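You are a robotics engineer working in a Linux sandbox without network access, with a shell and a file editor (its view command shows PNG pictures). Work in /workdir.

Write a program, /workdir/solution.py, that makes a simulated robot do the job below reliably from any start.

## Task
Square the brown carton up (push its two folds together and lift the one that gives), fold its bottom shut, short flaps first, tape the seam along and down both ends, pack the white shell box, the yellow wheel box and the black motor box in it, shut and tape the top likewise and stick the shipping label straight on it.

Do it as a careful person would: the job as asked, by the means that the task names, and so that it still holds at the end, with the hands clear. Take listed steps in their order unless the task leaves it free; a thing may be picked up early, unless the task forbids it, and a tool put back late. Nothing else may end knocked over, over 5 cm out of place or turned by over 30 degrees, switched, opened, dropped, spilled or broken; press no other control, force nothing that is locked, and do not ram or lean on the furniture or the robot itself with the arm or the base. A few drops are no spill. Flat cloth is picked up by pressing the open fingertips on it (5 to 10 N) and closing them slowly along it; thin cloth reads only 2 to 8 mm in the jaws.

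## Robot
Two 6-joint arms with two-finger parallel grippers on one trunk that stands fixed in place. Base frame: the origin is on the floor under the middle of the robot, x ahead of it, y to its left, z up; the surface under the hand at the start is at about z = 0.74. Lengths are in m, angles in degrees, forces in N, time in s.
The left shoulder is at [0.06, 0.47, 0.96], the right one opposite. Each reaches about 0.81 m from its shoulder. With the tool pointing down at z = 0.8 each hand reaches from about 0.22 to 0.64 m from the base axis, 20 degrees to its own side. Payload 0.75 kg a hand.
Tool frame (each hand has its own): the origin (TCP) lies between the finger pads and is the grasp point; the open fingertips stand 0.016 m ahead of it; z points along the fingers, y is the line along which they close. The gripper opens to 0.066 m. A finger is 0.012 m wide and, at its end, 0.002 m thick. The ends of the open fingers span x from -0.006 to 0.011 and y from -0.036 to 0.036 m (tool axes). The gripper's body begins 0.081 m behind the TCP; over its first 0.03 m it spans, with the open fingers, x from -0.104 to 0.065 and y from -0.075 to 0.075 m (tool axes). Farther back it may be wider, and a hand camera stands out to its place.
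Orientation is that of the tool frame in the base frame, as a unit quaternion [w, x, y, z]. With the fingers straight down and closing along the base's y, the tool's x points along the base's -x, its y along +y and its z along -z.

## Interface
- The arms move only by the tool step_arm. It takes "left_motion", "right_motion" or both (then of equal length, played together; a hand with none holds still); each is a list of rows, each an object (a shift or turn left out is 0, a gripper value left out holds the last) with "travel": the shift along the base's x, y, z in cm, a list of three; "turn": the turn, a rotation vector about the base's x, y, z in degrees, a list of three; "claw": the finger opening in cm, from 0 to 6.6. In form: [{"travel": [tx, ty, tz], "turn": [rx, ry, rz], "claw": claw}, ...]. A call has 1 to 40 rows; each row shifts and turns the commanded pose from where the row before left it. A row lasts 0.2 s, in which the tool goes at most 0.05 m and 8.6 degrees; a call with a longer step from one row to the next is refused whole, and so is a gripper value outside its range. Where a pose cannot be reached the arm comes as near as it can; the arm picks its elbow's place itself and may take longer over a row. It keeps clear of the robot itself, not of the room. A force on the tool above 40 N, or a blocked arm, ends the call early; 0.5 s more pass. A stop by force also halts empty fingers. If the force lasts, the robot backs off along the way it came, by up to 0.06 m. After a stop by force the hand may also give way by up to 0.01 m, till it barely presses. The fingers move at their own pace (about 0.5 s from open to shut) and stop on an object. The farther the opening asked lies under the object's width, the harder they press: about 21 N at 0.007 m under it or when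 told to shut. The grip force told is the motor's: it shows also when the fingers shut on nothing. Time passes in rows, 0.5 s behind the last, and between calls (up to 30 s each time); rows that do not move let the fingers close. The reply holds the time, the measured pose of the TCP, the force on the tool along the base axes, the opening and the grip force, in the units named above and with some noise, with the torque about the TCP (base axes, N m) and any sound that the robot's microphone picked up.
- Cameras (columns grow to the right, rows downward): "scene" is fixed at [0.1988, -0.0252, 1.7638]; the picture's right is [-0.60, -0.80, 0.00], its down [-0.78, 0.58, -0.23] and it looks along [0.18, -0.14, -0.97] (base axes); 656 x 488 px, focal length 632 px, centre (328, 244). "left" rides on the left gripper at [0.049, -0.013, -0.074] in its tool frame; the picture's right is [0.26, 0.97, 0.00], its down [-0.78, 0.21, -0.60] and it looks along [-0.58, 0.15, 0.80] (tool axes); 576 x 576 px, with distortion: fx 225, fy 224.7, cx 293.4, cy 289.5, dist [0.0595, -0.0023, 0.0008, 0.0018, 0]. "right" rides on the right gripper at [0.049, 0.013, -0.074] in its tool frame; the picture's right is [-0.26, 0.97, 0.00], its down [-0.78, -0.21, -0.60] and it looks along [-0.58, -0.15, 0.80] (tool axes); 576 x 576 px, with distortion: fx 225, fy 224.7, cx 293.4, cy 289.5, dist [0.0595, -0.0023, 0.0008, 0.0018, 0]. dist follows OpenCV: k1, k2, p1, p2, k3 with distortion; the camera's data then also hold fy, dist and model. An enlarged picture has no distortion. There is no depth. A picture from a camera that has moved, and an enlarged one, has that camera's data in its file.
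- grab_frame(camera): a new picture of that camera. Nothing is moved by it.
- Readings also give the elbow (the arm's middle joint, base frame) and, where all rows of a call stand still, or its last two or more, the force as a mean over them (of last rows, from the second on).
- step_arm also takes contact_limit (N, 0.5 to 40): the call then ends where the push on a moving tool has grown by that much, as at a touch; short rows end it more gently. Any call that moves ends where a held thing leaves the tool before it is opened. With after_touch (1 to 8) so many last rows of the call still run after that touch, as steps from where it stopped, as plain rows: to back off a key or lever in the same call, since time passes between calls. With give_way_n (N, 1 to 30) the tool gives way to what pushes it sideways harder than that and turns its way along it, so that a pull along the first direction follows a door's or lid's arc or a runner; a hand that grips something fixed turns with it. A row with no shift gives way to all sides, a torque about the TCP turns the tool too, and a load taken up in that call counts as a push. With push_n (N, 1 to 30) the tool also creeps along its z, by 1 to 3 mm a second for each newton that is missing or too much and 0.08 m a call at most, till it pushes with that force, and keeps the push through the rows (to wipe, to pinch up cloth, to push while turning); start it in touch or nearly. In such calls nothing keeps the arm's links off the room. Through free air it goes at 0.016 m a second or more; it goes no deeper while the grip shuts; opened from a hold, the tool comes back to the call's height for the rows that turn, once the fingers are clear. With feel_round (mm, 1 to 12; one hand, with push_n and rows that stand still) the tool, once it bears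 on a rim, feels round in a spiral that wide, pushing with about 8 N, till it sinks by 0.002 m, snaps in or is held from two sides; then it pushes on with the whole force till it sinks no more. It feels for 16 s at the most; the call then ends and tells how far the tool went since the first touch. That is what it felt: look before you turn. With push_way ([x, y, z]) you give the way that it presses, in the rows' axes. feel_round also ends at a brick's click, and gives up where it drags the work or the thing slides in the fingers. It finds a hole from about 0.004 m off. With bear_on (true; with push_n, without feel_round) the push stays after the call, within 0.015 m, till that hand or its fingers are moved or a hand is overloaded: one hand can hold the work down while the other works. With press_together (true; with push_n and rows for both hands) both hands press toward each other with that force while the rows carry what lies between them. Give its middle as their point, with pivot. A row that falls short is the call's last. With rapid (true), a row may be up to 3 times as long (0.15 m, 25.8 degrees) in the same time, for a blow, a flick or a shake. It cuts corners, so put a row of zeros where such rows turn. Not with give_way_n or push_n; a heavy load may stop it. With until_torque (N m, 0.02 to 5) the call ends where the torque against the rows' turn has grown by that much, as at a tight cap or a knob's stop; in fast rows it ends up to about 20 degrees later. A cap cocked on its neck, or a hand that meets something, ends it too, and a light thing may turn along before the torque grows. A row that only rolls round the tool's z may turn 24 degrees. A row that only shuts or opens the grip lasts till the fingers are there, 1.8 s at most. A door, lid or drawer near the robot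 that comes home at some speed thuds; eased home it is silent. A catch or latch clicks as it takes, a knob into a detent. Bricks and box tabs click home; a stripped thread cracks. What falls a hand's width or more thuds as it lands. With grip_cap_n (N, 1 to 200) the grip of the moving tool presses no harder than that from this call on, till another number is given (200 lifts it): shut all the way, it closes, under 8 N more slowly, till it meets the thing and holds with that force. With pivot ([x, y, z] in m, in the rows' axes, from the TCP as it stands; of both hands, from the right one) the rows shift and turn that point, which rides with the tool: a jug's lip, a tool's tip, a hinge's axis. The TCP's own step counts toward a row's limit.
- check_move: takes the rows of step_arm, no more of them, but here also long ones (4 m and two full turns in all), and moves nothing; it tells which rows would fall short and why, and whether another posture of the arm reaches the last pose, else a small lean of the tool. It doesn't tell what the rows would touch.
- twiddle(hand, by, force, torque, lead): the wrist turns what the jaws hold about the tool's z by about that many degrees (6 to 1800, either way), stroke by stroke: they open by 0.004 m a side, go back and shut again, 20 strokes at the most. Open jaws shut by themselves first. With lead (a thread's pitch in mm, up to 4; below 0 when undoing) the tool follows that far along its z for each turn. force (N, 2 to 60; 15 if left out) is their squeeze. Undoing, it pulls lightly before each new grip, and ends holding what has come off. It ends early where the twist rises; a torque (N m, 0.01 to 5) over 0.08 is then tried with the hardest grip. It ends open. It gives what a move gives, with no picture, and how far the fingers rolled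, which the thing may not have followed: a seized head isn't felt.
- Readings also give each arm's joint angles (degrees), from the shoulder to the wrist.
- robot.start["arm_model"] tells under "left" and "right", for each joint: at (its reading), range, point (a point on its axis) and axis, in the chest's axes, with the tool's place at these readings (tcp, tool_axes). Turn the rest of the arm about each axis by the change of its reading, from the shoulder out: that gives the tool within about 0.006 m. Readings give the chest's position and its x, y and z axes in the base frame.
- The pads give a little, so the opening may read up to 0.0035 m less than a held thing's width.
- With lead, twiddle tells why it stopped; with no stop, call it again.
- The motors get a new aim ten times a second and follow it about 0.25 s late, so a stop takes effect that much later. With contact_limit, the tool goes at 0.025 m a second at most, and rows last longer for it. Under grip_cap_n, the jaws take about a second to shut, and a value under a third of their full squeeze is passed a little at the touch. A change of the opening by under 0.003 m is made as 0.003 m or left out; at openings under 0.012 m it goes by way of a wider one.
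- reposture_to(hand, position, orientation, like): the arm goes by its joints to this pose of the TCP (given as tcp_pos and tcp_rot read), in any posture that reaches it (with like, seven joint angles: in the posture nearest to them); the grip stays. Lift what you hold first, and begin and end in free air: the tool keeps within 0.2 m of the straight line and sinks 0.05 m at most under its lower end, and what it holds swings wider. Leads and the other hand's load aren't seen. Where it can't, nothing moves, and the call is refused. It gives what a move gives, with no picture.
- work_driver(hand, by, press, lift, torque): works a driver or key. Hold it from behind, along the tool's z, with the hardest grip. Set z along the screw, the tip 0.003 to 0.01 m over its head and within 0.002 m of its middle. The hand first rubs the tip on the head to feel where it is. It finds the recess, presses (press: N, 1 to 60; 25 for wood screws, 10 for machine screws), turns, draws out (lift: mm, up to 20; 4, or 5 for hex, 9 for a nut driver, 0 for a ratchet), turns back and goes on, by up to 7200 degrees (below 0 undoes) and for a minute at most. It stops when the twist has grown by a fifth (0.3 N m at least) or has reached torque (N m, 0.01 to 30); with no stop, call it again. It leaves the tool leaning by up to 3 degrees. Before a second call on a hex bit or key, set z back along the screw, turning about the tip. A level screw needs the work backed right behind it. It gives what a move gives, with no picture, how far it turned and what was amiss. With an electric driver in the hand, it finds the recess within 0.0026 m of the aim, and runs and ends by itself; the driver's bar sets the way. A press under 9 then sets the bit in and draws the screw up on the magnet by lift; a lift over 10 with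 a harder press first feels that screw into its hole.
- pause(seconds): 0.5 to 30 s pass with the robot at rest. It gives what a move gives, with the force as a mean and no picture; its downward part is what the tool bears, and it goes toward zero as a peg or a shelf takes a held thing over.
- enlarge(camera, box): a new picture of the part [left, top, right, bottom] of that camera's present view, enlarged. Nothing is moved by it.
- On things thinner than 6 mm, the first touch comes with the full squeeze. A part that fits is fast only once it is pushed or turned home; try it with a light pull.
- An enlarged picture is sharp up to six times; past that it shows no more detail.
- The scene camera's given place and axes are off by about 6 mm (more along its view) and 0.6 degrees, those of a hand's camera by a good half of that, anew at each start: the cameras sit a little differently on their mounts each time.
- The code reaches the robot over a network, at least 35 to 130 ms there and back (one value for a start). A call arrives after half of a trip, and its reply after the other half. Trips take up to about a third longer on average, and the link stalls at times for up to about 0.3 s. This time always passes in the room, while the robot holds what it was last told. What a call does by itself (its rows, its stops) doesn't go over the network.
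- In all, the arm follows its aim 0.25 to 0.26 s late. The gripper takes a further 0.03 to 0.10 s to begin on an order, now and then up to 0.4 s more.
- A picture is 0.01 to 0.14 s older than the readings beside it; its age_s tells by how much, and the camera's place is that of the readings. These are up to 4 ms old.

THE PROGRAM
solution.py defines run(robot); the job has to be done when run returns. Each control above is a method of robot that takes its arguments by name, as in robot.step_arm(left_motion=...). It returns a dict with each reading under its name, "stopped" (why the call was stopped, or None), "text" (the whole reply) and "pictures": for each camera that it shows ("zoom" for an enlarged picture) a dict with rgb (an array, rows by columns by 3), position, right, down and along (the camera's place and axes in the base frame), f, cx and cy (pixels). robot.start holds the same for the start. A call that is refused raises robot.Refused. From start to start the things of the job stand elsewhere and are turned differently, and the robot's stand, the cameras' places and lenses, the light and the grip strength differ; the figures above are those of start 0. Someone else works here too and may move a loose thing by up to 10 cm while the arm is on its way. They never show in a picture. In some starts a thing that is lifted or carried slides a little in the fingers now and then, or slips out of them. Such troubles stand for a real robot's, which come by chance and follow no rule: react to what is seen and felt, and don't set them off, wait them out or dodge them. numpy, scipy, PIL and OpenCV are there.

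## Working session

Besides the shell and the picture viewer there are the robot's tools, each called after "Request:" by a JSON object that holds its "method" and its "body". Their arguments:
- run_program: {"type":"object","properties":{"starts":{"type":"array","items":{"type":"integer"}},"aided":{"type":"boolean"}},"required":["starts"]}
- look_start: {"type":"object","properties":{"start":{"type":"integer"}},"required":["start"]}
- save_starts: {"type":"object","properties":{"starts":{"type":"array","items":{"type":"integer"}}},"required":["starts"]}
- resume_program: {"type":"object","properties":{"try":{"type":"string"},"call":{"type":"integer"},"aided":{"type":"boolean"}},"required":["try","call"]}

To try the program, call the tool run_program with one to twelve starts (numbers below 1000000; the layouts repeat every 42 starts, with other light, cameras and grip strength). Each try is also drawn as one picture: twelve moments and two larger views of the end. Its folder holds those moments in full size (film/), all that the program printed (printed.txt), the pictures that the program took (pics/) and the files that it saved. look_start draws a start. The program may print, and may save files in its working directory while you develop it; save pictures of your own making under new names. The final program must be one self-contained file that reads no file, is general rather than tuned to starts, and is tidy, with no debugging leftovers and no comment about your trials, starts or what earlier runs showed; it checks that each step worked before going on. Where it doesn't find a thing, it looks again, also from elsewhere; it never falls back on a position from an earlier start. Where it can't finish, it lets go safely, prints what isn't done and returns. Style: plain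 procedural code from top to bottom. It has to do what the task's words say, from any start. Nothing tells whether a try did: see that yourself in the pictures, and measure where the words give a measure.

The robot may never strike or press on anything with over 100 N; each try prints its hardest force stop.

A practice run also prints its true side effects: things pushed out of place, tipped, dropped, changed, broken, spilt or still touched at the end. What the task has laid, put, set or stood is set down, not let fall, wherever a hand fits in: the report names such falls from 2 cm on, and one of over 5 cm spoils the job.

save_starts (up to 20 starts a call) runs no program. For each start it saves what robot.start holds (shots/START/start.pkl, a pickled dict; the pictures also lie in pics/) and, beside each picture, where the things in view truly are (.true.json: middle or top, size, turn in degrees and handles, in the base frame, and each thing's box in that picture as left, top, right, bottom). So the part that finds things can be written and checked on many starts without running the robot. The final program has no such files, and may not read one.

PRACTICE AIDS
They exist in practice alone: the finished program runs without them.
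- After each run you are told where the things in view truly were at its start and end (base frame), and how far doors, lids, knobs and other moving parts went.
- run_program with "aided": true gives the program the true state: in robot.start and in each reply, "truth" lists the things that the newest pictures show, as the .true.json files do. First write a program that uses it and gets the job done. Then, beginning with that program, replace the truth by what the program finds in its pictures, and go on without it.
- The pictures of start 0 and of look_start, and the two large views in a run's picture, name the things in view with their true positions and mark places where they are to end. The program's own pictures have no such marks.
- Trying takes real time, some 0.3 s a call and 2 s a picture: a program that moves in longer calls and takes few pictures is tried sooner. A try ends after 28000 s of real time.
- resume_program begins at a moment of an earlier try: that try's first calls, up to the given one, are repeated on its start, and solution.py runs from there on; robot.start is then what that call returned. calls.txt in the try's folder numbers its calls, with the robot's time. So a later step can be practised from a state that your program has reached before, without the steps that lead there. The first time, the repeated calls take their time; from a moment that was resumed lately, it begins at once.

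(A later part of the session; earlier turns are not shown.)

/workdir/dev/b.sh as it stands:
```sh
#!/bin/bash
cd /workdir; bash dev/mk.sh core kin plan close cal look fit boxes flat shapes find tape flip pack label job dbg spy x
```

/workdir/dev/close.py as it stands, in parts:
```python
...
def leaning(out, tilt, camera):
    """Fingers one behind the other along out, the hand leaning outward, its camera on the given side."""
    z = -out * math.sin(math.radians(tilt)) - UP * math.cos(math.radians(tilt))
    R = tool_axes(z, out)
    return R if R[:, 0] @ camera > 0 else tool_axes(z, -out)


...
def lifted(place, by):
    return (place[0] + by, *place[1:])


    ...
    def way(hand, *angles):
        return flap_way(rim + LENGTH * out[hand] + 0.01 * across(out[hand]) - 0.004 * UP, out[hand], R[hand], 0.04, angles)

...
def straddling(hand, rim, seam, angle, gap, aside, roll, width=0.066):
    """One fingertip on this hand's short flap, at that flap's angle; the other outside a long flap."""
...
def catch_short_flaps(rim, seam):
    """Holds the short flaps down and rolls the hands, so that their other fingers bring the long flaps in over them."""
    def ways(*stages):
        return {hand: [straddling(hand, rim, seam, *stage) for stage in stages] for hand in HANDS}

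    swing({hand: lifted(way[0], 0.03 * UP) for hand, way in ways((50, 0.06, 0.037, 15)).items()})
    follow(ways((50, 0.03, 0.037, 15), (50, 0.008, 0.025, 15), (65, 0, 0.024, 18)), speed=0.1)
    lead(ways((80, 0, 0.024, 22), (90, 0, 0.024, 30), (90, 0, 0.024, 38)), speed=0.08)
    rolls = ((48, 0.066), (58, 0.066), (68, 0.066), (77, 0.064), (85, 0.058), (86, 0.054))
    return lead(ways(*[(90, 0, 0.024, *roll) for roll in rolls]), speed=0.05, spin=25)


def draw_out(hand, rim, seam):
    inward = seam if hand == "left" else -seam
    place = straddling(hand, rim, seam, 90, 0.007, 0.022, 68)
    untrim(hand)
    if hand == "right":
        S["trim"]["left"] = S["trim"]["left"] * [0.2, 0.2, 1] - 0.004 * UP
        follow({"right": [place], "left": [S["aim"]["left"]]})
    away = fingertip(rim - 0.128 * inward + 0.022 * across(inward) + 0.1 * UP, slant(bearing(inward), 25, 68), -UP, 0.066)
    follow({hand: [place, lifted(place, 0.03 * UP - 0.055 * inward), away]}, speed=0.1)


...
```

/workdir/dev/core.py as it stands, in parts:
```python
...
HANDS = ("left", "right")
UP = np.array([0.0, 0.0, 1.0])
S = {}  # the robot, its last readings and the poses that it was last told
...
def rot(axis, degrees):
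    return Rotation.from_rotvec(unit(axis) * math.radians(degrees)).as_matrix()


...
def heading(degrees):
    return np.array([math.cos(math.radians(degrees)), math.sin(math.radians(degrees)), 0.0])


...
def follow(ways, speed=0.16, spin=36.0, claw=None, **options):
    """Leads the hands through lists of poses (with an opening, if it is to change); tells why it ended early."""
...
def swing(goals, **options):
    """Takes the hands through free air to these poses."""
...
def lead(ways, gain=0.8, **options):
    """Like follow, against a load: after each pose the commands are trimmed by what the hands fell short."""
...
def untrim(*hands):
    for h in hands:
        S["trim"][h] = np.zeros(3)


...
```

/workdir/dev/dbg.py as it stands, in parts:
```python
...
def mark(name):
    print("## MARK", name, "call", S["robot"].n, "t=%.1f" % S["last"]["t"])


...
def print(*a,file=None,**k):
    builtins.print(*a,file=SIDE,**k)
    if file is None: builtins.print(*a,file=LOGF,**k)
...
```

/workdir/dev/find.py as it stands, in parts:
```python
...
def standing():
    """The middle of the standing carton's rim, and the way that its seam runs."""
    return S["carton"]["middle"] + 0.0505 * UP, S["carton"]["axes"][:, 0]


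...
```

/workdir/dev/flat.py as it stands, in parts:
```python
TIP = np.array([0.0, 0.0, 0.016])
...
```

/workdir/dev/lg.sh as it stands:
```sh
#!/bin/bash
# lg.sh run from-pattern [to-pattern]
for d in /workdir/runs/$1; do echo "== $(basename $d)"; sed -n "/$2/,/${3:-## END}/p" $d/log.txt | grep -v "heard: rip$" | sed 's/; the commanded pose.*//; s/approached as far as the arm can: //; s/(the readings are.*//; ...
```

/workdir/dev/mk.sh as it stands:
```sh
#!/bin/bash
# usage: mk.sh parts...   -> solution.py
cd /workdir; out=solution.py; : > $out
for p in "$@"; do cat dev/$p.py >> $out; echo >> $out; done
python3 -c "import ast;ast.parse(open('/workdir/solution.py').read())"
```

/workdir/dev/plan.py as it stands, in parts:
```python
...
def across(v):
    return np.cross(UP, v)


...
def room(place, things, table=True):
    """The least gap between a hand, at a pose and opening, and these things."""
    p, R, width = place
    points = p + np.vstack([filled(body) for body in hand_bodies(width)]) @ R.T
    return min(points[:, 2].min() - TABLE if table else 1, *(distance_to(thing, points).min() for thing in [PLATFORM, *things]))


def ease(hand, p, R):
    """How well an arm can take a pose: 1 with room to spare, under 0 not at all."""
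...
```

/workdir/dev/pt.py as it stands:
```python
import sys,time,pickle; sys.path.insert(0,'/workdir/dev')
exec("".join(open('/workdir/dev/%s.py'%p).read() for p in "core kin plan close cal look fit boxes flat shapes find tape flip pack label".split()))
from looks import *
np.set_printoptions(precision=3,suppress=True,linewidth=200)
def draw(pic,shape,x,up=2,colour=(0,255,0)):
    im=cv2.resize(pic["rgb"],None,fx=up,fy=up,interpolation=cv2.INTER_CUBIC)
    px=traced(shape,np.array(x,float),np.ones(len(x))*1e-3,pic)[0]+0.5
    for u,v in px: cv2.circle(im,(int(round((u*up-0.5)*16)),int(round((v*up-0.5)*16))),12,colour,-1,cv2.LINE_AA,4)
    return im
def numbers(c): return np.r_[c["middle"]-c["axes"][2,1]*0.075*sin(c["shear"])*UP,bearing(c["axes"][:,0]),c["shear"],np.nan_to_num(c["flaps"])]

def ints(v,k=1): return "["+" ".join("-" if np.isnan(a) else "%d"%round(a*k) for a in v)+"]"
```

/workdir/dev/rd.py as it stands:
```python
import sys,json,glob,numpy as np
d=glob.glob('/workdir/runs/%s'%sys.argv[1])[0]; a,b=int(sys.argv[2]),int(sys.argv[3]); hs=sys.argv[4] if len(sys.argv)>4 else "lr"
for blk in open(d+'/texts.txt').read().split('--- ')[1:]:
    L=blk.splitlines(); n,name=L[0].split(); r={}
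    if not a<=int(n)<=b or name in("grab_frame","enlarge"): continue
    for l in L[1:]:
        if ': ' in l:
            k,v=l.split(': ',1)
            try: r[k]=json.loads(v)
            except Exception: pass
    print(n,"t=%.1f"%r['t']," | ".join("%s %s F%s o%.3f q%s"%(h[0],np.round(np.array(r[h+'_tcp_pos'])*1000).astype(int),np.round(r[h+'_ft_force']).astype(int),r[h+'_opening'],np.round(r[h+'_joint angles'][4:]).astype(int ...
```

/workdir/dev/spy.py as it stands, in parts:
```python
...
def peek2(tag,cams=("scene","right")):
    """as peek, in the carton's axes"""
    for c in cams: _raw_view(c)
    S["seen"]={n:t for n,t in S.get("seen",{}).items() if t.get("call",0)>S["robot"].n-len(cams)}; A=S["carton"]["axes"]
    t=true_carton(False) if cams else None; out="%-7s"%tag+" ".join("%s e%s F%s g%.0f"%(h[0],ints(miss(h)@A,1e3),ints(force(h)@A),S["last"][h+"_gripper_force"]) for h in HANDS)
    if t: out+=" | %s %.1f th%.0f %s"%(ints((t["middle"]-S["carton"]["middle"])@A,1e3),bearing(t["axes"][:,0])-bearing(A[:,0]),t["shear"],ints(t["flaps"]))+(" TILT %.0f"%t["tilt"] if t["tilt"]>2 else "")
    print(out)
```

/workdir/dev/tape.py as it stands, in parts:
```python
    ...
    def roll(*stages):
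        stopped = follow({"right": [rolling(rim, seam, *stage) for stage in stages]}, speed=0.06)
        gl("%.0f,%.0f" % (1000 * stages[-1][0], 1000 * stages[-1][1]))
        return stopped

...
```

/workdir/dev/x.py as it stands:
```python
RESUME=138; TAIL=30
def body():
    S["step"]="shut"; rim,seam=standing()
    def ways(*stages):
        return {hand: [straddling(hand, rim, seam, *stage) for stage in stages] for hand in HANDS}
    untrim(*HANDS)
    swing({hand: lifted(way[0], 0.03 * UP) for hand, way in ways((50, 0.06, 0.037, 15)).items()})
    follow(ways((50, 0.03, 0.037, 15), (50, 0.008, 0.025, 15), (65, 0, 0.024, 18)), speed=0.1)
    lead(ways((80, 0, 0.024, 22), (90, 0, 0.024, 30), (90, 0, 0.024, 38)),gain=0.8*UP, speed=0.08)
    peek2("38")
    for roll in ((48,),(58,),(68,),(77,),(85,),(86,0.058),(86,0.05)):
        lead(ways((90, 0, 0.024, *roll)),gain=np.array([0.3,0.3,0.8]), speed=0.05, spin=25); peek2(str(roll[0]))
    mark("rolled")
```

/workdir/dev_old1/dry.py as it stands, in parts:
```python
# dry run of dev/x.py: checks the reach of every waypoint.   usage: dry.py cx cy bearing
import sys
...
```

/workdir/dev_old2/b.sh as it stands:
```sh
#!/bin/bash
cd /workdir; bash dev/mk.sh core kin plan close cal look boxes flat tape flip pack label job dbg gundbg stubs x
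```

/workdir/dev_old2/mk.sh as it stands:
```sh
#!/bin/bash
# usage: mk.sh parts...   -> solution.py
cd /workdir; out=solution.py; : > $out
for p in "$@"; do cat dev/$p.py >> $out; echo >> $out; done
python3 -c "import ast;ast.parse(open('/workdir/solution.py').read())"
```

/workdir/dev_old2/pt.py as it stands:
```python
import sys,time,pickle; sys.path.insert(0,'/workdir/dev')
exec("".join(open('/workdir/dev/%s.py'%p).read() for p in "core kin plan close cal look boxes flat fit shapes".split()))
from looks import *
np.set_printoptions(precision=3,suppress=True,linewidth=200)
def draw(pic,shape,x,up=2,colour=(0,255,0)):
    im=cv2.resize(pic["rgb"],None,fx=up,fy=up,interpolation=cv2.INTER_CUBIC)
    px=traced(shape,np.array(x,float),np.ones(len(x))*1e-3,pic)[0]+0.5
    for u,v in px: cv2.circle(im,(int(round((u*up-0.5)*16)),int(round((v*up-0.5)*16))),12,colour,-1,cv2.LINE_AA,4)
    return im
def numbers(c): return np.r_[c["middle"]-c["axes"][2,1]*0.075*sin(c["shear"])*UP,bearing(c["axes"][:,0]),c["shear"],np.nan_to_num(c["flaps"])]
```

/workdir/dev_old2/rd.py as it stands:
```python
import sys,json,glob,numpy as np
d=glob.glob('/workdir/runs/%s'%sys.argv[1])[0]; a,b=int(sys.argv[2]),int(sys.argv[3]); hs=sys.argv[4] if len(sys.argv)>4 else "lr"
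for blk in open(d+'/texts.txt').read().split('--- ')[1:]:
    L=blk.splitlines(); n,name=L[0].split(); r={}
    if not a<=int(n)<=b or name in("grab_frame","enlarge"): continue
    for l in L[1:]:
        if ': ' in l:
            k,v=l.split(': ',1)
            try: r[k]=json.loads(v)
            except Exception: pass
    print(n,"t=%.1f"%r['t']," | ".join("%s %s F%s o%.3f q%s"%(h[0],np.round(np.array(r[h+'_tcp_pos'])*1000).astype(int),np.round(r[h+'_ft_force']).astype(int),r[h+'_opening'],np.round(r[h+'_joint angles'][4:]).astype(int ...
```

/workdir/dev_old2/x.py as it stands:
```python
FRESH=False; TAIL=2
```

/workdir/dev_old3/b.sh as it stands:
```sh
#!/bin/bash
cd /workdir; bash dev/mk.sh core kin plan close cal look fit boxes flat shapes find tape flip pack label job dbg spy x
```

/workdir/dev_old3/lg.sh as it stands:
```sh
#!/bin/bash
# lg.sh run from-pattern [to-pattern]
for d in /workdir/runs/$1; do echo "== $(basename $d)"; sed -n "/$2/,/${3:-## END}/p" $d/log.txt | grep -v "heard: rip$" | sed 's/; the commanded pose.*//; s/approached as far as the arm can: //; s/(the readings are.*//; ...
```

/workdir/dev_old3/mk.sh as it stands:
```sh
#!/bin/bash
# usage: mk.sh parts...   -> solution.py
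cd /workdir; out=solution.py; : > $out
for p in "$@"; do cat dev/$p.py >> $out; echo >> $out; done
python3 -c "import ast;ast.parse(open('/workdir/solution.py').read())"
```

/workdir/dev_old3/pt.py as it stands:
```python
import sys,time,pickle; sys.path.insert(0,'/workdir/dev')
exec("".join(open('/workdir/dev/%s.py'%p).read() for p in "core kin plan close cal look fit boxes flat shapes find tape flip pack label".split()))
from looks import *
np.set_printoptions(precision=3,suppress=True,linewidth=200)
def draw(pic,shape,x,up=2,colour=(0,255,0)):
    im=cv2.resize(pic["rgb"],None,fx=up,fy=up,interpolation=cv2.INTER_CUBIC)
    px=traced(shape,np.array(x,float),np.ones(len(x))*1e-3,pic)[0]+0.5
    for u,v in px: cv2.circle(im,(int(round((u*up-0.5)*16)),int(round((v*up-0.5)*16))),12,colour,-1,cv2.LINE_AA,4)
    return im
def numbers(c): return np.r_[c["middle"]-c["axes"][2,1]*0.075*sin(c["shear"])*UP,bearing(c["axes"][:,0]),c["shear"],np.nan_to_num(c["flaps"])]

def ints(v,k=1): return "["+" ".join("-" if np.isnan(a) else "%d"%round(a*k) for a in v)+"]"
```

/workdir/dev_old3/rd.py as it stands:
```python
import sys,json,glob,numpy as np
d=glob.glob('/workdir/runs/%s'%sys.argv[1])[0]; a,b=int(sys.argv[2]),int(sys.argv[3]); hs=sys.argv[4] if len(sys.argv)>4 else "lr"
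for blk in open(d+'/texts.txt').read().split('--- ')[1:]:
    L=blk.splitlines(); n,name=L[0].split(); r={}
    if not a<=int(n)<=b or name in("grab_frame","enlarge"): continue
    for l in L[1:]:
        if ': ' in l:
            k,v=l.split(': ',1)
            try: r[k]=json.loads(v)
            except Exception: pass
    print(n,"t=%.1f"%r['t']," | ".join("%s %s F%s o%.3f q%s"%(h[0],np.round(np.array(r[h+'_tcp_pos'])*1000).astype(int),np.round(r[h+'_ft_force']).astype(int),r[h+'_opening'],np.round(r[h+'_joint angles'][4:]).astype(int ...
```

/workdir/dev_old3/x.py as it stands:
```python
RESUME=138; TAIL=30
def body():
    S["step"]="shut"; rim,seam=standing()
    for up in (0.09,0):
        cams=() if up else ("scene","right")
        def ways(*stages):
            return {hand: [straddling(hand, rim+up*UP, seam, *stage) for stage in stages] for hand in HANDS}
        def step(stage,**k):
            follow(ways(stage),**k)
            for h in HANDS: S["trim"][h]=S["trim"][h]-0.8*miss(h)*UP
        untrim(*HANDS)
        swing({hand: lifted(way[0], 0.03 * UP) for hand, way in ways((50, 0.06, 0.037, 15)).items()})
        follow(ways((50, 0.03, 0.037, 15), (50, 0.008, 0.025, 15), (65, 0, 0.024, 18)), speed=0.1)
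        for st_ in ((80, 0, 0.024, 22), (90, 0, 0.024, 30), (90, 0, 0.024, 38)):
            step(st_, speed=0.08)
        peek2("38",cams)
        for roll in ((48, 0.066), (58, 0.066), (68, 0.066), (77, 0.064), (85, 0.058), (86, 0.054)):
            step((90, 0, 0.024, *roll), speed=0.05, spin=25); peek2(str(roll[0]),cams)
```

Request:
{"method": "resume_program", "body": {"try": "101_start29", "call": 138, "aided": true}}

```text
start 29: the program ran to its end; ended at 298 s after 30 calls; force stops 0; side effects: parcel left bottom is still touched; parcel back bottom is still touched; parcel right bottom is still touched; parcel front bottom is still touched; sold shell is still touched; sold wheels is still touched; picture: runs/105_start29/film.png
truly, at the start (base frame, m): brown carton middle [0.477, -0.157, 0.742], turned -87.0 degrees; white shell box middle [0.557, 0.024, 0.774], turned 0.0 degrees; brown carton inside top [0.433, -0.159, 0.818], turned -87.0 degrees; yellow wheel box middle [0.453, 0.149, 0.755], turned 3.0 degrees; black motor box middle [0.334, 0.099, 0.758], turned -61.0 degrees; shipping label middle [0.576, 0.149, 0.815], turned -87.0 degrees; brown carton front bottom flap middle [0.389, -0.161, 0.742], turned to 0.0 degrees (shut 90.0, open 0.0); brown carton back bottom flap middle [0.395, -0.311, 0.751], turned to 0.0 degrees (shut 90.0, open 0.0); brown carton left bottom flap middle [0.391, -0.126, 0.748], turned to 0.0 degrees (shut 90.0, open 0.0); brown carton back wall middle [0.484, -0.307, 0.751], turned to 178.0 degrees (shut 90.0, open 0.0); brown carton left wall middle [0.476, -0.122, 0.748], turned to 2.0 degrees (shut 90.0, open 0.0); brown carton front top flap middle [0.566, -0.153, 0.742], turned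 to 0.0 degrees (shut 90.0, open 0.0); brown carton back top flap middle [0.573, -0.303, 0.751], turned to 0.0 degrees (shut 90.0, open 0.0); brown carton left top flap middle [0.561, -0.118, 0.748], turned to 0.0 degrees (shut 90.0, open 0.0); label feeder middle [0.614, 0.151, 0.777], turned -87.0 degrees; red tape gun middle [0.489, -0.549, 0.769], turned 7.0 degrees
truly, at the end (base frame, m): brown carton middle [0.42, -0.1, 0.866], turned 143.0 degrees; white shell box middle [-0.083, 0.002, 0.867], turned -90.0 degrees; brown carton inside top [0.373, -0.161, 0.911], turned 143.0 degrees; yellow wheel box middle [0.006, 0.045, 0.848], turned -90.0 degrees; black motor box middle [0.006, -0.062, 0.851], turned -90.0 degrees; shipping label middle [0.576, 0.149, 0.815], turned -87.0 degrees; brown carton left bottom flap middle [0.431, -0.205, 0.915], turned to 87.0 degrees (shut 90.0, open 0.0); brown carton right bottom flap middle [0.313, -0.116, 0.914], turned to 88.1 degrees (shut 90.0, open 0.0); brown carton back bottom flap middle [0.344, -0.196, 0.939], turned to 55.8 degrees (shut 90.0, open 0.0); brown carton front bottom flap middle [0.405, -0.119, 0.947], turned to 38.5 degrees (shut 90.0, open 0.0); brown carton left wall middle [0.461, -0.228, 0.866], turned to 88.9 degrees (shut 90.0, open 0.0); brown carton right wall middle [0.283, -0.093, 0.866], turned to 88.9 degrees (shut 90.0, open 0.0); brown carton back wall middle [0.325, -0.221, 0.866], turned to 91.1 degrees (shut 90.0, open 0.0); brown carton left top flap middle [0.461, -0.228, 0.781], turned to -0.0 degrees (shut 90.0, open 0.0); brown carton right top flap middle [0.283, -0.093, 0.782], turned to 0.0 degrees (shut 90.0, open 0.0); brown carton front top flap middle [0.419, -0.1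, 0.778], turned to 0.2 degrees (shut 90.0, open 0.0)
truly, parts that move: brown carton front bottom flap turns from 90 (shut) to 0 (open) degrees: 0 at the start, 0 to 38.5 on the way, 38.5 at the end; brown carton back bottom flap turns from 90 (shut) to 0 (open) degrees: 0 at the start, -7 to 55.8 on the way, 55.8 at the end; brown carton left bottom flap turns from 90 (shut) to 0 (open) degrees: 0 at the start, 0 to 99.9 on the way, 87 at the end; brown carton back wall turns from 90 (shut) to 0 (open) degrees: 178 at the start, 89.5 to 178 on the way, 91.1 at the end; brown carton left wall turns from 90 (shut) to 0 (open) degrees: 2 at the start, 2 to 90.5 on the way, 88.9 at the end; brown carton front top flap turns from 90 (shut) to 0 (open) degrees: 0 at the start, 0 to 2.5 on the way, 0.2 at the end; brown carton back top flap turns from 90 (shut) to 0 (open) degrees: 0 at the start, -1.2 to 0 on the way, -1.2 at the end; brown carton left top flap turns from 90 (shut) to 0 (open) degrees: 0 at the start, 0 to 0 on the way, -0 at the end
restored 103 call 138
38     l e[1 0 1] F[-7 4 6] g0 r e[-1 1 1] F[-1 -5 4] g0 | [-2 4 -1] 0.5 th90 [97 94 6 5]
48     l e[1 3 -1] F[-7 5 4] g0 r e[0 0 -1] F[-2 -9 3] g0 | [-2 3 -1] 0.5 th89 [100 99 11 13]
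58     l e[2 8 -2] F[-9 7 5] g0 r e[0 -2 -1] F[-3 -13 2] g0 | [-2 4 -1] 0.6 th89 [99 100 15 20]
68     l e[2 11 -3] F[-8 9 3] g0 r e[0 -3 0] F[-2 -11 4] g0 | [-2 3 0] 0.9 th88 [93 99 21 29]
77     l e[1 10 -2] F[-9 10 1] g0 r e[1 -2 0] F[-2 -13 3] g0 | [-2 2 -1] 2.1 th87 [92 95 30 38]
85     l e[0 2 -1] F[-9 8 1] g0 r e[2 -1 0] F[-2 -12 3] g0 | [1 -6 0] 10.1 th87 [90 91 31 46]
86     l e[2 2 0] F[5 2 2] g5 r e[-2 0 1] F[-4 -10 2] g2 | [2 -7 0] 9.5 th88 [88 89 34 50]
86     l e[1 0 1] F[8 0 2] g6 r e[-4 1 1] F[-7 -11 4] g1 | [2 -8 -1] 8.4 th89 [87 88 38 56]
## MARK rolled call 168 t=298.2
## END call 168
```

```bash
cd /workdir && python3 - <<'E'
s=open('dev/x.py').read()
s=s.replace("((48,),(58,),(68,),(77,),(85,),(86,0.058),(86,0.05))","((48,),(58,),(65,),(69,0.059),(73,0.052),(76,0.046),(78,0.04))").replace("np.array([0.3,0.3,0.8])","np.array([0.4,0.4,0.8])")
s=s.replace('''    mark("rolled")''','''    mark("rolled")
    draw_out("right",rim,seam); peek2("out")''')
open('dev/x.py','w').write(s)
E
bash dev/b.sh
```

```text
(no output)
```

Request:
{"method": "resume_program", "body": {"try": "101_start29", "call": 138, "aided": true}}

```text
start 29: the program ran to its end; ended at 303 s after 35 calls; force stops 0; side effects: parcel right bottom is still touched; parcel front bottom is still touched; sold shell is still touched; sold wheels is still touched; sold motor is still touched; picture: runs/106_start29/film.png
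truly, at the start (base frame, m): brown carton middle [0.477, -0.157, 0.742], turned -87.0 degrees; white shell box middle [0.557, 0.024, 0.774], turned 0.0 degrees; brown carton inside top [0.433, -0.159, 0.818], turned -87.0 degrees; yellow wheel box middle [0.453, 0.149, 0.755], turned 3.0 degrees; black motor box middle [0.334, 0.099, 0.758], turned -61.0 degrees; shipping label middle [0.576, 0.149, 0.815], turned -87.0 degrees; brown carton front bottom flap middle [0.389, -0.161, 0.742], turned to 0.0 degrees (shut 90.0, open 0.0); brown carton back bottom flap middle [0.395, -0.311, 0.751], turned to 0.0 degrees (shut 90.0, open 0.0); brown carton left bottom flap middle [0.391, -0.126, 0.748], turned to 0.0 degrees (shut 90.0, open 0.0); brown carton back wall middle [0.484, -0.307, 0.751], turned to 178.0 degrees (shut 90.0, open 0.0); brown carton left wall middle [0.476, -0.122, 0.748], turned to 2.0 degrees (shut 90.0, open 0.0); brown carton front top flap middle [0.566, -0.153, 0.742], turned to 0.0 degrees (shut 90.0, open 0.0); brown carton back top flap middle [0.573, -0.303, 0.751], turned to 0.0 degrees (shut 90.0, open 0.0); brown carton left top flap middle [0.561, -0.118, 0.748], turned to 0.0 degrees (shut 90.0, open 0.0); label feeder middle [0.614, 0.151, 0.777], turned -87.0 degrees; red tape gun middle [0.489, -0.549, 0.769], turned 7.0 degrees
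truly, at the end (base frame, m): brown carton middle [0.42, -0.099, 0.866], turned 143.0 degrees; white shell box middle [-0.083, 0.002, 0.867], turned -90.0 degrees; brown carton inside top [0.374, -0.16, 0.911], turned 143.0 degrees; yellow wheel box middle [0.006, 0.045, 0.848], turned -90.0 degrees; black motor box middle [0.006, -0.062, 0.851], turned -90.0 degrees; shipping label middle [0.576, 0.149, 0.815], turned -87.0 degrees; brown carton right bottom flap middle [0.316, -0.116, 0.912], turned to 92.0 degrees (shut 90.0, open 0.0); brown carton front bottom flap middle [0.404, -0.12, 0.945], turned to 43.4 degrees (shut 90.0, open 0.0); brown carton right wall middle [0.285, -0.093, 0.866], turned to 90.7 degrees (shut 90.0, open 0.0); brown carton back bottom flap middle [0.34, -0.208, 0.951], turned to 28.3 degrees (shut 90.0, open 0.0); brown carton left bottom flap middle [0.433, -0.205, 0.916], turned to 85.5 degrees (shut 90.0, open 0.0); brown carton back wall middle [0.329, -0.223, 0.866], turned to 89.3 degrees (shut 90.0, open 0.0); brown carton right top flap middle [0.285, -0.093, 0.782], turned to 0.0 degrees (shut 90.0, open 0.0); brown carton front top flap middle [0.419, -0.099, 0.778], turned to 1.0 degrees (shut 90.0, open 0.0); brown carton left wall middle [0.464, -0.228, 0.866], turned to 90.7 degrees (shut 90.0, open 0.0); brown carton back top flap middle [0.329, -0.222, 0.778], turned to 0.9 degrees (shut 90.0, open 0.0)
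truly, parts that move: brown carton front bottom flap turns from 90 (shut) to 0 (open) degrees: 0 at the start, 0 to 44 on the way, 43.4 at the end; brown carton back bottom flap turns from 90 (shut) to 0 (open) degrees: 0 at the start, -7 to 59 on the way, 28.3 at the end; brown carton left bottom flap turns from 90 (shut) to 0 (open) degrees: 0 at the start, 0 to 100.6 on the way, 85.5 at the end; brown carton back wall turns from 90 (shut) to 0 (open) degrees: 178 at the start, 89.3 to 178 on the way, 89.3 at the end; brown carton left wall turns from 90 (shut) to 0 (open) degrees: 2 at the start, 2 to 90.7 on the way, 90.7 at the end; brown carton front top flap turns from 90 (shut) to 0 (open) degrees: 0 at the start, -0.1 to 2.4 on the way, 1 at the end; brown carton back top flap turns from 90 (shut) to 0 (open) degrees: 0 at the start, -1.2 to 0.9 on the way, 0.9 at the end; brown carton left top flap turns from 90 (shut) to 0 (open) degrees: 0 at the start, 0 to 0 on the way, -0 at the end
restored 103 call 138
38     l e[2 0 1] F[-7 3 5] g0 r e[0 2 0] F[-2 -7 4] g0 | [-1 4 -1] 0.5 th90 [97 94 6 5]
48     l e[2 3 -1] F[-10 5 6] g0 r e[1 0 -1] F[-3 -9 3] g0 | [-1 3 -1] 0.6 th90 [99 99 11 13]
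58     l e[2 8 -2] F[-10 8 4] g0 r e[1 -2 -2] F[-2 -13 3] g0 | [-1 4 -1] 0.6 th89 [100 99 15 20]
65     l e[1 10 -2] F[-8 10 2] g0 r e[1 -2 -1] F[-2 -12 4] g0 | [-1 4 0] 0.9 th89 [96 98 20 26]
69     l e[2 8 0] F[-8 10 3] g0 r e[0 0 1] F[-1 -13 4] g0 | [-1 1 -1] 6.3 th87 [89 91 23 34]
73     l e[2 3 3] F[-2 7 5] g2 r e[-1 -1 1] F[-3 -13 5] g0 | [1 -4 0] 11.8 th87 [89 89 24 43]
76     l e[3 1 1] F[7 3 7] g5 r e[-3 1 1] F[-4 -12 6] g0 | [1 -4 -1] 11.6 th88 [90 89 34 50]
  !! call 166 stopped in row 1 (right hand): the held thing left the tool; the commanded pose is now the measured one
78     l e[1 -1 -1] F[4 5 0] g5 r e[-2 1 -2] F[-1 -4 3] g0 | [0 -4 -1] 10.0 th89 [94 93 44 58]
## MARK rolled call 169 t=299.4
out    l e[3 -1 -1] F[5 -2 3] g6 r e[1 2 9] F[0 0 -2] g0 | [3 -7 -1] 8.5 th91 [86 92 43 28]
## END call 173
```

```bash
cd /workdir && cat > dev/x.py <<'E'
RESUME=138; TAIL=30
def body():
    S["step"]="shut"; rim,seam=standing()
    def ways(*stages):
        return {hand: [straddling(hand, rim, seam, *stage) for stage in stages] for hand in HANDS}
    untrim(*HANDS)
    swing({hand: lifted(way[0], 0.03 * UP) for hand, way in ways((50, 0.06, 0.037, 15)).items()})
    follow(ways((50, 0.03, 0.037, 15), (50, 0.008, 0.025, 15), (65, 0, 0.024, 18)), speed=0.1)
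    lead(ways((80, 0.002, 0.024, 22), (90, 0.003, 0.024, 30), (90, 0.002, 0.024, 38)),gain=0.8*UP, speed=0.08)
    peek2("38")
    for gap,*roll in ((0.001,48,),(0,58,),(-0.002,68,),(-0.004,77),(-0.006,84),(-0.009,85,0.058),(-0.011,85,0.05)):
        lead(ways((90, gap, 0.024, *roll)),gain=np.array([0.4,0.4,0.4]), speed=0.05, spin=25); peek2(str(roll[0]))
    mark("rolled")
    draw_out("right",rim,seam); peek2("out")
E
bash dev/b.sh
```

```text
(no output)
```

Request:
{"method": "resume_program", "body": {"try": "101_start29", "call": 138, "aided": true}}

```text
start 29: the program ran to its end; ended at 303 s after 34 calls; force stops 0; side effects: parcel right bottom is still touched; parcel front bottom is still touched; sold shell is still touched; sold wheels is still touched; sold motor is still touched; picture: runs/107_start29/film.png
truly, at the start (base frame, m): brown carton middle [0.477, -0.157, 0.742], turned -87.0 degrees; white shell box middle [0.557, 0.024, 0.774], turned 0.0 degrees; brown carton inside top [0.433, -0.159, 0.818], turned -87.0 degrees; yellow wheel box middle [0.453, 0.149, 0.755], turned 3.0 degrees; black motor box middle [0.334, 0.099, 0.758], turned -61.0 degrees; shipping label middle [0.576, 0.149, 0.815], turned -87.0 degrees; brown carton front bottom flap middle [0.389, -0.161, 0.742], turned to 0.0 degrees (shut 90.0, open 0.0); brown carton back bottom flap middle [0.395, -0.311, 0.751], turned to 0.0 degrees (shut 90.0, open 0.0); brown carton left bottom flap middle [0.391, -0.126, 0.748], turned to 0.0 degrees (shut 90.0, open 0.0); brown carton back wall middle [0.484, -0.307, 0.751], turned to 178.0 degrees (shut 90.0, open 0.0); brown carton left wall middle [0.476, -0.122, 0.748], turned to 2.0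 degrees (shut 90.0, open 0.0); brown carton front top flap middle [0.566, -0.153, 0.742], turned to 0.0 degrees (shut 90.0, open 0.0); brown carton back top flap middle [0.573, -0.303, 0.751], turned to 0.0 degrees (shut 90.0, open 0.0); brown carton left top flap middle [0.561, -0.118, 0.748], turned to 0.0 degrees (shut 90.0, open 0.0); label feeder middle [0.614, 0.151, 0.777], turned -87.0 degrees; red tape gun middle [0.489, -0.549, 0.769], turned 7.0 degrees
truly, at the end (base frame, m): brown carton middle [0.428, -0.098, 0.866], turned 138.0 degrees; white shell box middle [-0.083, 0.002, 0.867], turned -90.0 degrees; brown carton inside top [0.377, -0.155, 0.911], turned 138.0 degrees; yellow wheel box middle [0.006, 0.045, 0.848], turned -90.0 degrees; black motor box middle [0.006, -0.062, 0.851], turned -90.0 degrees; shipping label middle [0.576, 0.149, 0.815], turned -87.0 degrees; brown carton right bottom flap middle [0.32, -0.105, 0.905], turned to 101.8 degrees (shut 90.0, open 0.0); brown carton front bottom flap middle [0.407, -0.121, 0.94], turned to 53.6 degrees (shut 90.0, open 0.0); brown carton right wall middle [0.293, -0.08, 0.866], turned to 89.3 degrees (shut 90.0, open 0.0); brown carton back bottom flap middle [0.336, -0.198, 0.951], turned to 28.9 degrees (shut 90.0, open 0.0); brown carton left bottom flap middle [0.431, -0.204, 0.915], turned to 87.7 degrees (shut 90.0, open 0.0); brown carton back wall middle [0.324, -0.212, 0.866], turned to 90.7 degrees (shut 90.0, open 0.0); brown carton right top flap middle [0.293, -0.08, 0.781], turned to 0.0 degrees (shut 90.0, open 0.0); brown carton left wall middle [0.459, -0.23, 0.867], turned to 89.3 degrees (shut 90.0, open 0.0); brown carton front top flap middle [0.428, -0.098, 0.778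], turned to 0.0 degrees (shut 90.0, open 0.0); brown carton back top flap middle [0.324, -0.211, 0.778], turned to 0.6 degrees (shut 90.0, open 0.0)
truly, parts that move: brown carton front bottom flap turns from 90 (shut) to 0 (open) degrees: 0 at the start, 0 to 53.6 on the way, 53.6 at the end; brown carton back bottom flap turns from 90 (shut) to 0 (open) degrees: 0 at the start, -7 to 59.1 on the way, 28.9 at the end; brown carton left bottom flap turns from 90 (shut) to 0 (open) degrees: 0 at the start, 0 to 100.7 on the way, 87.7 at the end; brown carton back wall turns from 90 (shut) to 0 (open) degrees: 178 at the start, 89.5 to 178 on the way, 90.7 at the end; brown carton left wall turns from 90 (shut) to 0 (open) degrees: 2 at the start, 2 to 90.5 on the way, 89.3 at the end; brown carton front top flap turns from 90 (shut) to 0 (open) degrees: 0 at the start, 0 to 2.6 on the way, 0 at the end; brown carton back top flap turns from 90 (shut) to 0 (open) degrees: 0 at the start, -0.7 to 1.1 on the way, 0.6 at the end; brown carton left top flap turns from 90 (shut) to 0 (open) degrees: 0 at the start, 0 to 0 on the way, -0 at the end
restored 106 call 138
38     l e[2 2 2] F[-8 5 5] g0 r e[1 1 0] F[-2 -9 4] g0 | [-2 4 -1] 0.9 th90 [92 87 4 4]
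48     l e[2 4 -1] F[-7 5 4] g0 r e[2 1 0] F[-2 -8 4] g0 | [-2 4 -1] 0.9 th90 [94 95 10 12]
58     l e[2 8 -2] F[-10 7 5] g0 r e[2 -1 0] F[-1 -12 3] g0 | [-2 4 -1] 0.9 th89 [96 99 15 21]
68     l e[2 10 -2] F[-10 10 5] g0 r e[2 -2 1] F[-1 -13 7] g0 | [-2 3 -1] 0.8 th89 [96 102 23 30]
77     l e[2 8 0] F[-9 10 4] g0 r e[2 -2 2] F[1 -12 8] g0 | [-2 2 -1] 1.2 th88 [97 99 33 40]
84     l e[2 6 1] F[-9 10 4] g0 r e[1 0 2] F[0 -12 9] g0 | [-2 2 -1] 2.0 th87 [101 98 40 47]
85     l e[5 3 7] F[5 5 13] g0 r e[-4 2 5] F[-4 -15 13] g0 | [-3 1 -1] 2.7 th87 [95 90 44 53]
85     l e[4 2 8] F[7 4 14] g0 r e[-3 2 5] F[-4 -11 15] g0 | [-2 0 -1] 2.9 th87 [98 90 50 59]
## MARK rolled call 168 t=298.9
out    l e[4 0 3] F[4 -1 14] g0 r e[1 0 1] F[1 -1 -2] g0 | [0 -2 -1] 3.5 th89 [88 102 54 29]
## END call 172
```

```bash
cd /workdir && python3 - <<'E'
s=open('dev/close.py').read()
a=s.index("    lead(ways((80, 0, 0.024, 22)"); b=s.index("def draw_out")
s=s[:a]+'''    lead(ways((80, 0.002, 0.024, 22), (90, 0.003, 0.024, 30), (90, 0.002, 0.024, 38)), gain=0.8 * UP, speed=0.08)
    rolls = ((0.001, 48), (0, 58), (-0.002, 68), (-0.004, 77), (-0.006, 84), (-0.008, 85, 0.058), (-0.009, 85, 0.053))
    return lead(ways(*[(90, gap, 0.024, *roll) for gap, *roll in rolls]), gain=0.4, speed=0.05, spin=25)


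'''+s[b:]
open('dev/close.py','w').write(s)
E
dev/lg.sh "101_start29" "MARK down"; dev/lg.sh 101_start0 "MARK down"; sed -n '295,312p' runs/101_start29/calls.txt | cut -c1-100
```

```text
== 101_start29
## MARK down call 258 t=455.2
  !! call 261 heard: snap
   gun [401 -581 768] 8 q0.59 err [-2 -1 -1] -0.7 moved [5 -2 0]
   NOT FOUND [355 -165 865] -51.5 th90 [92 90 89 87] q[27 30] err [-3 -2 -1] -0.4 -0 [2 0 -1 -3]
   NOT FOUND [355 -165 865] -51.5 th90 [92 90 89 87] q[28 28] err [-3 -2 -1] -0.4 -0 [2 0 -1 -3]
   std [356 -167 866] -51.5 th90 [92 90 91 88] q[30 30] err [-2 -4 0] -0.4 -0 [2 0 1 -2]
   tape [57 62 68 66 63 0 80] False
## MARK tape call 294 t=552.0
   NOT FOUND [356 -167 866] -51.5 th90 [92 90 91 88] q[12 16] err [-67 -89 0] -7.6 -0 [2 0 1 -2]
   NOT FOUND [356 -167 866] -51.5 th90 [92 90 91 88] q[8 18] err [-67 -89 0] -7.6 -0 [2 0 1 -2]
   NOT FOUND [356 -167 866] -51.5 th90 [92 90 91 88] q[7 17] err [-67 -89 0] -7.6 -0 [2 0 1 -2]
  !! call 320 left hand out of reach, row 17 (row 17: the arm would meet the other arm; short by 0.004 m and 2.0 degrees)
   NOT FOUND [356 -167 866] -51.5 th90 [92 90 91 88] q[8 21] err [-67 -89 0] -7.6 -0 [2 0 1 -2]
TROUBLE in turn the carton can't be found
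## END call 323
== 101_start0
## MARK down call 275 t=467.3
  !! call 278 heard: snap
   gun [317 -570 768] 9 q0.61 err [11 6 -1] 0.9 moved [8 2 0]
   std [343 -167 866] -52.1 th89 [90 89 92 91] q[33 33] err [6 5 -1] 0.7 -0 [0 -1 1 1]
   tape [42 49 49 44 34 0 78] False
## MARK tape call 302 t=526.5
   lie [407 -93 816] -44.8 th91 [1 -1 0 1] q[44] err [5 5 -3] 0.9 -0 [0 0 -2 -]
## MARK laid call 317 t=563.7
  !! call 329 right hand out of reach, row 24 (row 24: joint 6 at its end ; short by 0.002 m and 3.0 degrees)
   NOT FOUND [407 -93 816] -44.8 th91 [1 -1 0 1] q[8 24] err [44 160 23] 94.9 3 [-89 -91 -90 -89] TILT 90
   NOT FOUND [407 -93 816] -44.8 th91 [1 -1 0 1] q[14 15] err [44 160 23] 94.9 3 [-89 -91 -90 -89] TILT 90
   NOT FOUND [407 -93 816] -44.8 th91 [1 -1 0 1] q[13 9] err [44 160 23] 94.9 3 [-89 -91 -90 -89] TILT 90
  !! call 348 stopped in row 20 (left hand): the force on the tool passed its limit at 45 N 
   NOT FOUND [407 -93 816] -44.8 th91 [1 -1 0 1] q[12 16] err [44 160 23] 94.9 3 [-89 -91 -90 -89] TILT 90
TROUBLE in turn the carton can't be found
## END call 351
295 561.0 s step_arm
296 562.6 s step_arm
297 563.4 s step_arm
298 564.2 s step_arm
299 566.4 s step_arm
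300 567.2 s step_arm
301 568.0 s step_arm
302 569.4 s step_arm
303 578.0 s step_arm
304 579.9 s step_arm
305 587.4 s step_arm
306 588.2 s step_arm
307 589.0 s step_arm
308 589.1 s grab_frame
309 589.2 s grab_frame
310 595.6 s step_arm
311 596.5 s step_arm
312 597.5 s step_arm
```

View /workdir/runs/101_start29/film.png

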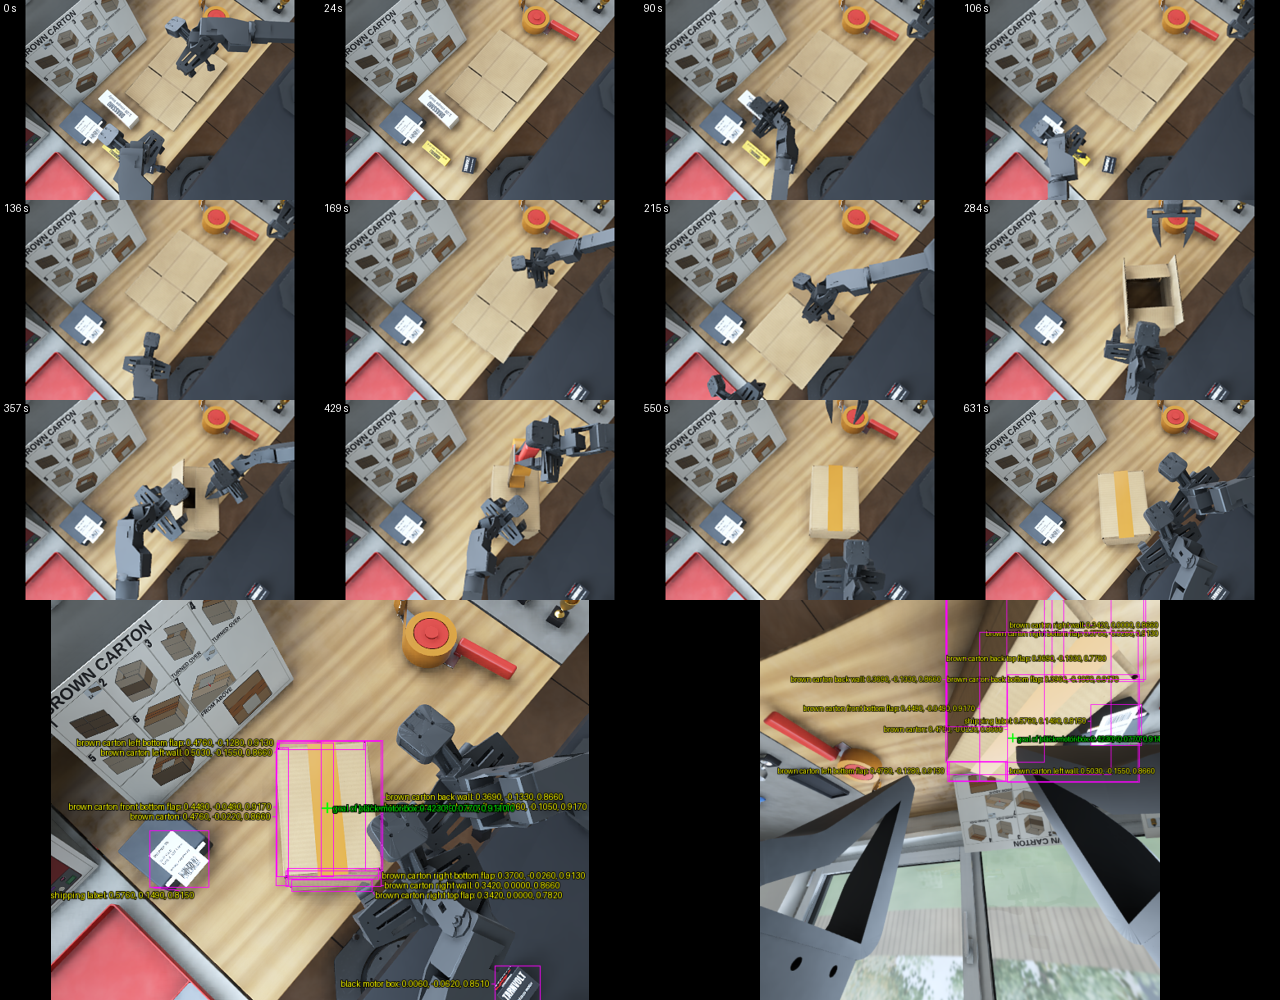

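```bash
cd /workdir && cat > /tmp/a.py <<'E'
exec(open('/workdir/dev/pt.py').read())
def cl(axle,seam,roll,tilt=43,cam=1):
    return {hand:(lambda R:(axle+0.115*out-R@TIP,R,0.0))(rot(seam,-roll)@leaning(out,tilt,cam*across(seam))) for hand,out in zip(HANDS,(-seam,seam))}
for cam in (1,-1):
 for (x,y,yaw,z) in ((0.33,-0.185,-51,0.865),(0.355,-0.15,-42,0.865),(0.367,-0.133,-45,0.937),(0.395,-0.105,-45,0.86)):
    axle=np.array([x,y,z]); seam=heading(yaw)
    for hand in HANDS:
        print(cam,x,y,z,hand[0]," ".join("%d:%.1f/%d"%(roll,ease(hand,*cl(axle,seam,roll,cam=cam)[hand][:2]),1000*room(cl(axle,seam,roll,cam=cam)[hand],[])) for roll in (-60,-45,-30,-15,0,15,30,45)))
E
python3 /tmp/a.py; python3 dev/rd.py 101_start29 299 304 lr | cut -c1-200
```

```text
1 0.33 -0.185 0.865 l -60:0.8/-23 -45:1.0/7 -30:1.0/33 -15:1.0/38 0:0.8/43 15:-0.1/43 30:-0.2/39 45:0.4/34
1 0.33 -0.185 0.865 r -60:1.0/69 -45:1.0/100 -30:1.0/120 -15:1.0/121 0:1.0/123 15:1.0/121 30:0.4/120 45:-0.4/102
1 0.355 -0.15 0.865 l -60:0.7/-23 -45:1.0/7 -30:1.0/33 -15:1.0/38 0:1.0/43 15:0.1/42 30:-0.6/37 45:-0.5/32
1 0.355 -0.15 0.865 r -60:1.0/69 -45:1.0/100 -30:1.0/120 -15:1.0/121 0:1.0/123 15:1.0/121 30:0.0/120 45:-1.0/102
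1 0.367 -0.133 0.937 l -60:1.0/48 -45:1.0/79 -30:1.0/105 -15:1.0/111 0:1.0/116 15:0.5/117 30:-0.1/112 45:0.5/106
1 0.367 -0.133 0.937 r -60:1.0/141 -45:1.0/172 -30:1.0/192 -15:1.0/193 0:1.0/195 15:0.4/193 30:-0.6/192 45:-1.0/174
1 0.395 -0.105 0.86 l -60:1.0/-24 -45:1.0/2 -30:1.0/35 -15:1.0/50 0:0.5/54 15:-0.5/59 30:-0.1/64 45:-0.2/67
1 0.395 -0.105 0.86 r -60:1.0/64 -45:1.0/95 -30:1.0/115 -15:1.0/116 0:1.0/118 15:0.1/116 30:-1.0/115 45:-1.0/97
-1 0.33 -0.185 0.865 l -60:0.8/-9 -45:1.0/9 -30:1.0/31 -15:1.0/38 0:0.8/43 15:-0.1/43 30:-0.2/39 45:0.7/34
-1 0.33 -0.185 0.865 r -60:1.0/83 -45:1.0/102 -30:1.0/120 -15:1.0/121 0:1.0/123 15:1.0/121 30:1.0/120 45:0.3/100
-1 0.355 -0.15 0.865 l -60:0.7/-9 -45:1.0/9 -30:1.0/31 -15:0.7/38 0:0.3/43 15:-0.1/42 30:-0.6/37 45:0.5/32
-1 0.355 -0.15 0.865 r -60:1.0/83 -45:1.0/102 -30:1.0/120 -15:1.0/121 0:1.0/123 15:1.0/121 30:0.1/120 45:-1.0/100
-1 0.367 -0.133 0.937 l -60:1.0/62 -45:1.0/81 -30:1.0/103 -15:1.0/111 0:1.0/116 15:0.5/117 30:-0.1/112 45:0.5/106
-1 0.367 -0.133 0.937 r -60:1.0/155 -45:1.0/174 -30:1.0/192 -15:1.0/193 0:1.0/195 15:0.6/193 30:-0.5/192 45:-1.0/172
-1 0.395 -0.105 0.86 l -60:1.0/8 -45:1.0/17 -30:0.8/35 -15:0.6/50 0:0.5/54 15:-0.5/59 30:0.0/64 45:1.0/67
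-1 0.395 -0.105 0.86 r -60:1.0/78 -45:1.0/97 -30:1.0/115 -15:1.0/116 0:1.0/118 15:0.1/116 30:-1.0/115 45:-1.0/95
299 t=566.4 l [233 -88 879] F[-2  8  2] o0.000 q[-57  22 -21] | r [ 415 -299  876] F[2 0 2] o0.000 q[ 37  82 132]
300 t=567.2 l [233 -88 879] F[-1  6  2] o0.000 q[-57  22 -21] | r [ 413 -297  875] F[ 7  0 -1] o0.000 q[ 38  81 133]
301 t=568.0 l [233 -88 879] F[-1  6  2] o0.000 q[-57  22 -21] | r [ 413 -295  877] F[-1 -1 -4] o0.000 q[ 38  82 133]
302 t=569.4 l [ 239 -100  885] F[-8 16 -1] o0.000 q[-54  22 -25] | r [ 406 -288  878] F[16 -9  1] o0.000 q[ 38  81 134]
303 t=578.0 l [298 -28 874] F[-8  5  5] o0.000 q[-72  17  -7] | r [ 489 -192  876] F[ -4 -13   3] o0.000 q[ 40  93 146]
304 t=579.9 l [281   1 966] F[ 1  0 -5] o0.000 q[-44  27 -36] | r [ 507 -211  971] F[-2 -1 -4] o0.000 q[ 41 110 156]
```

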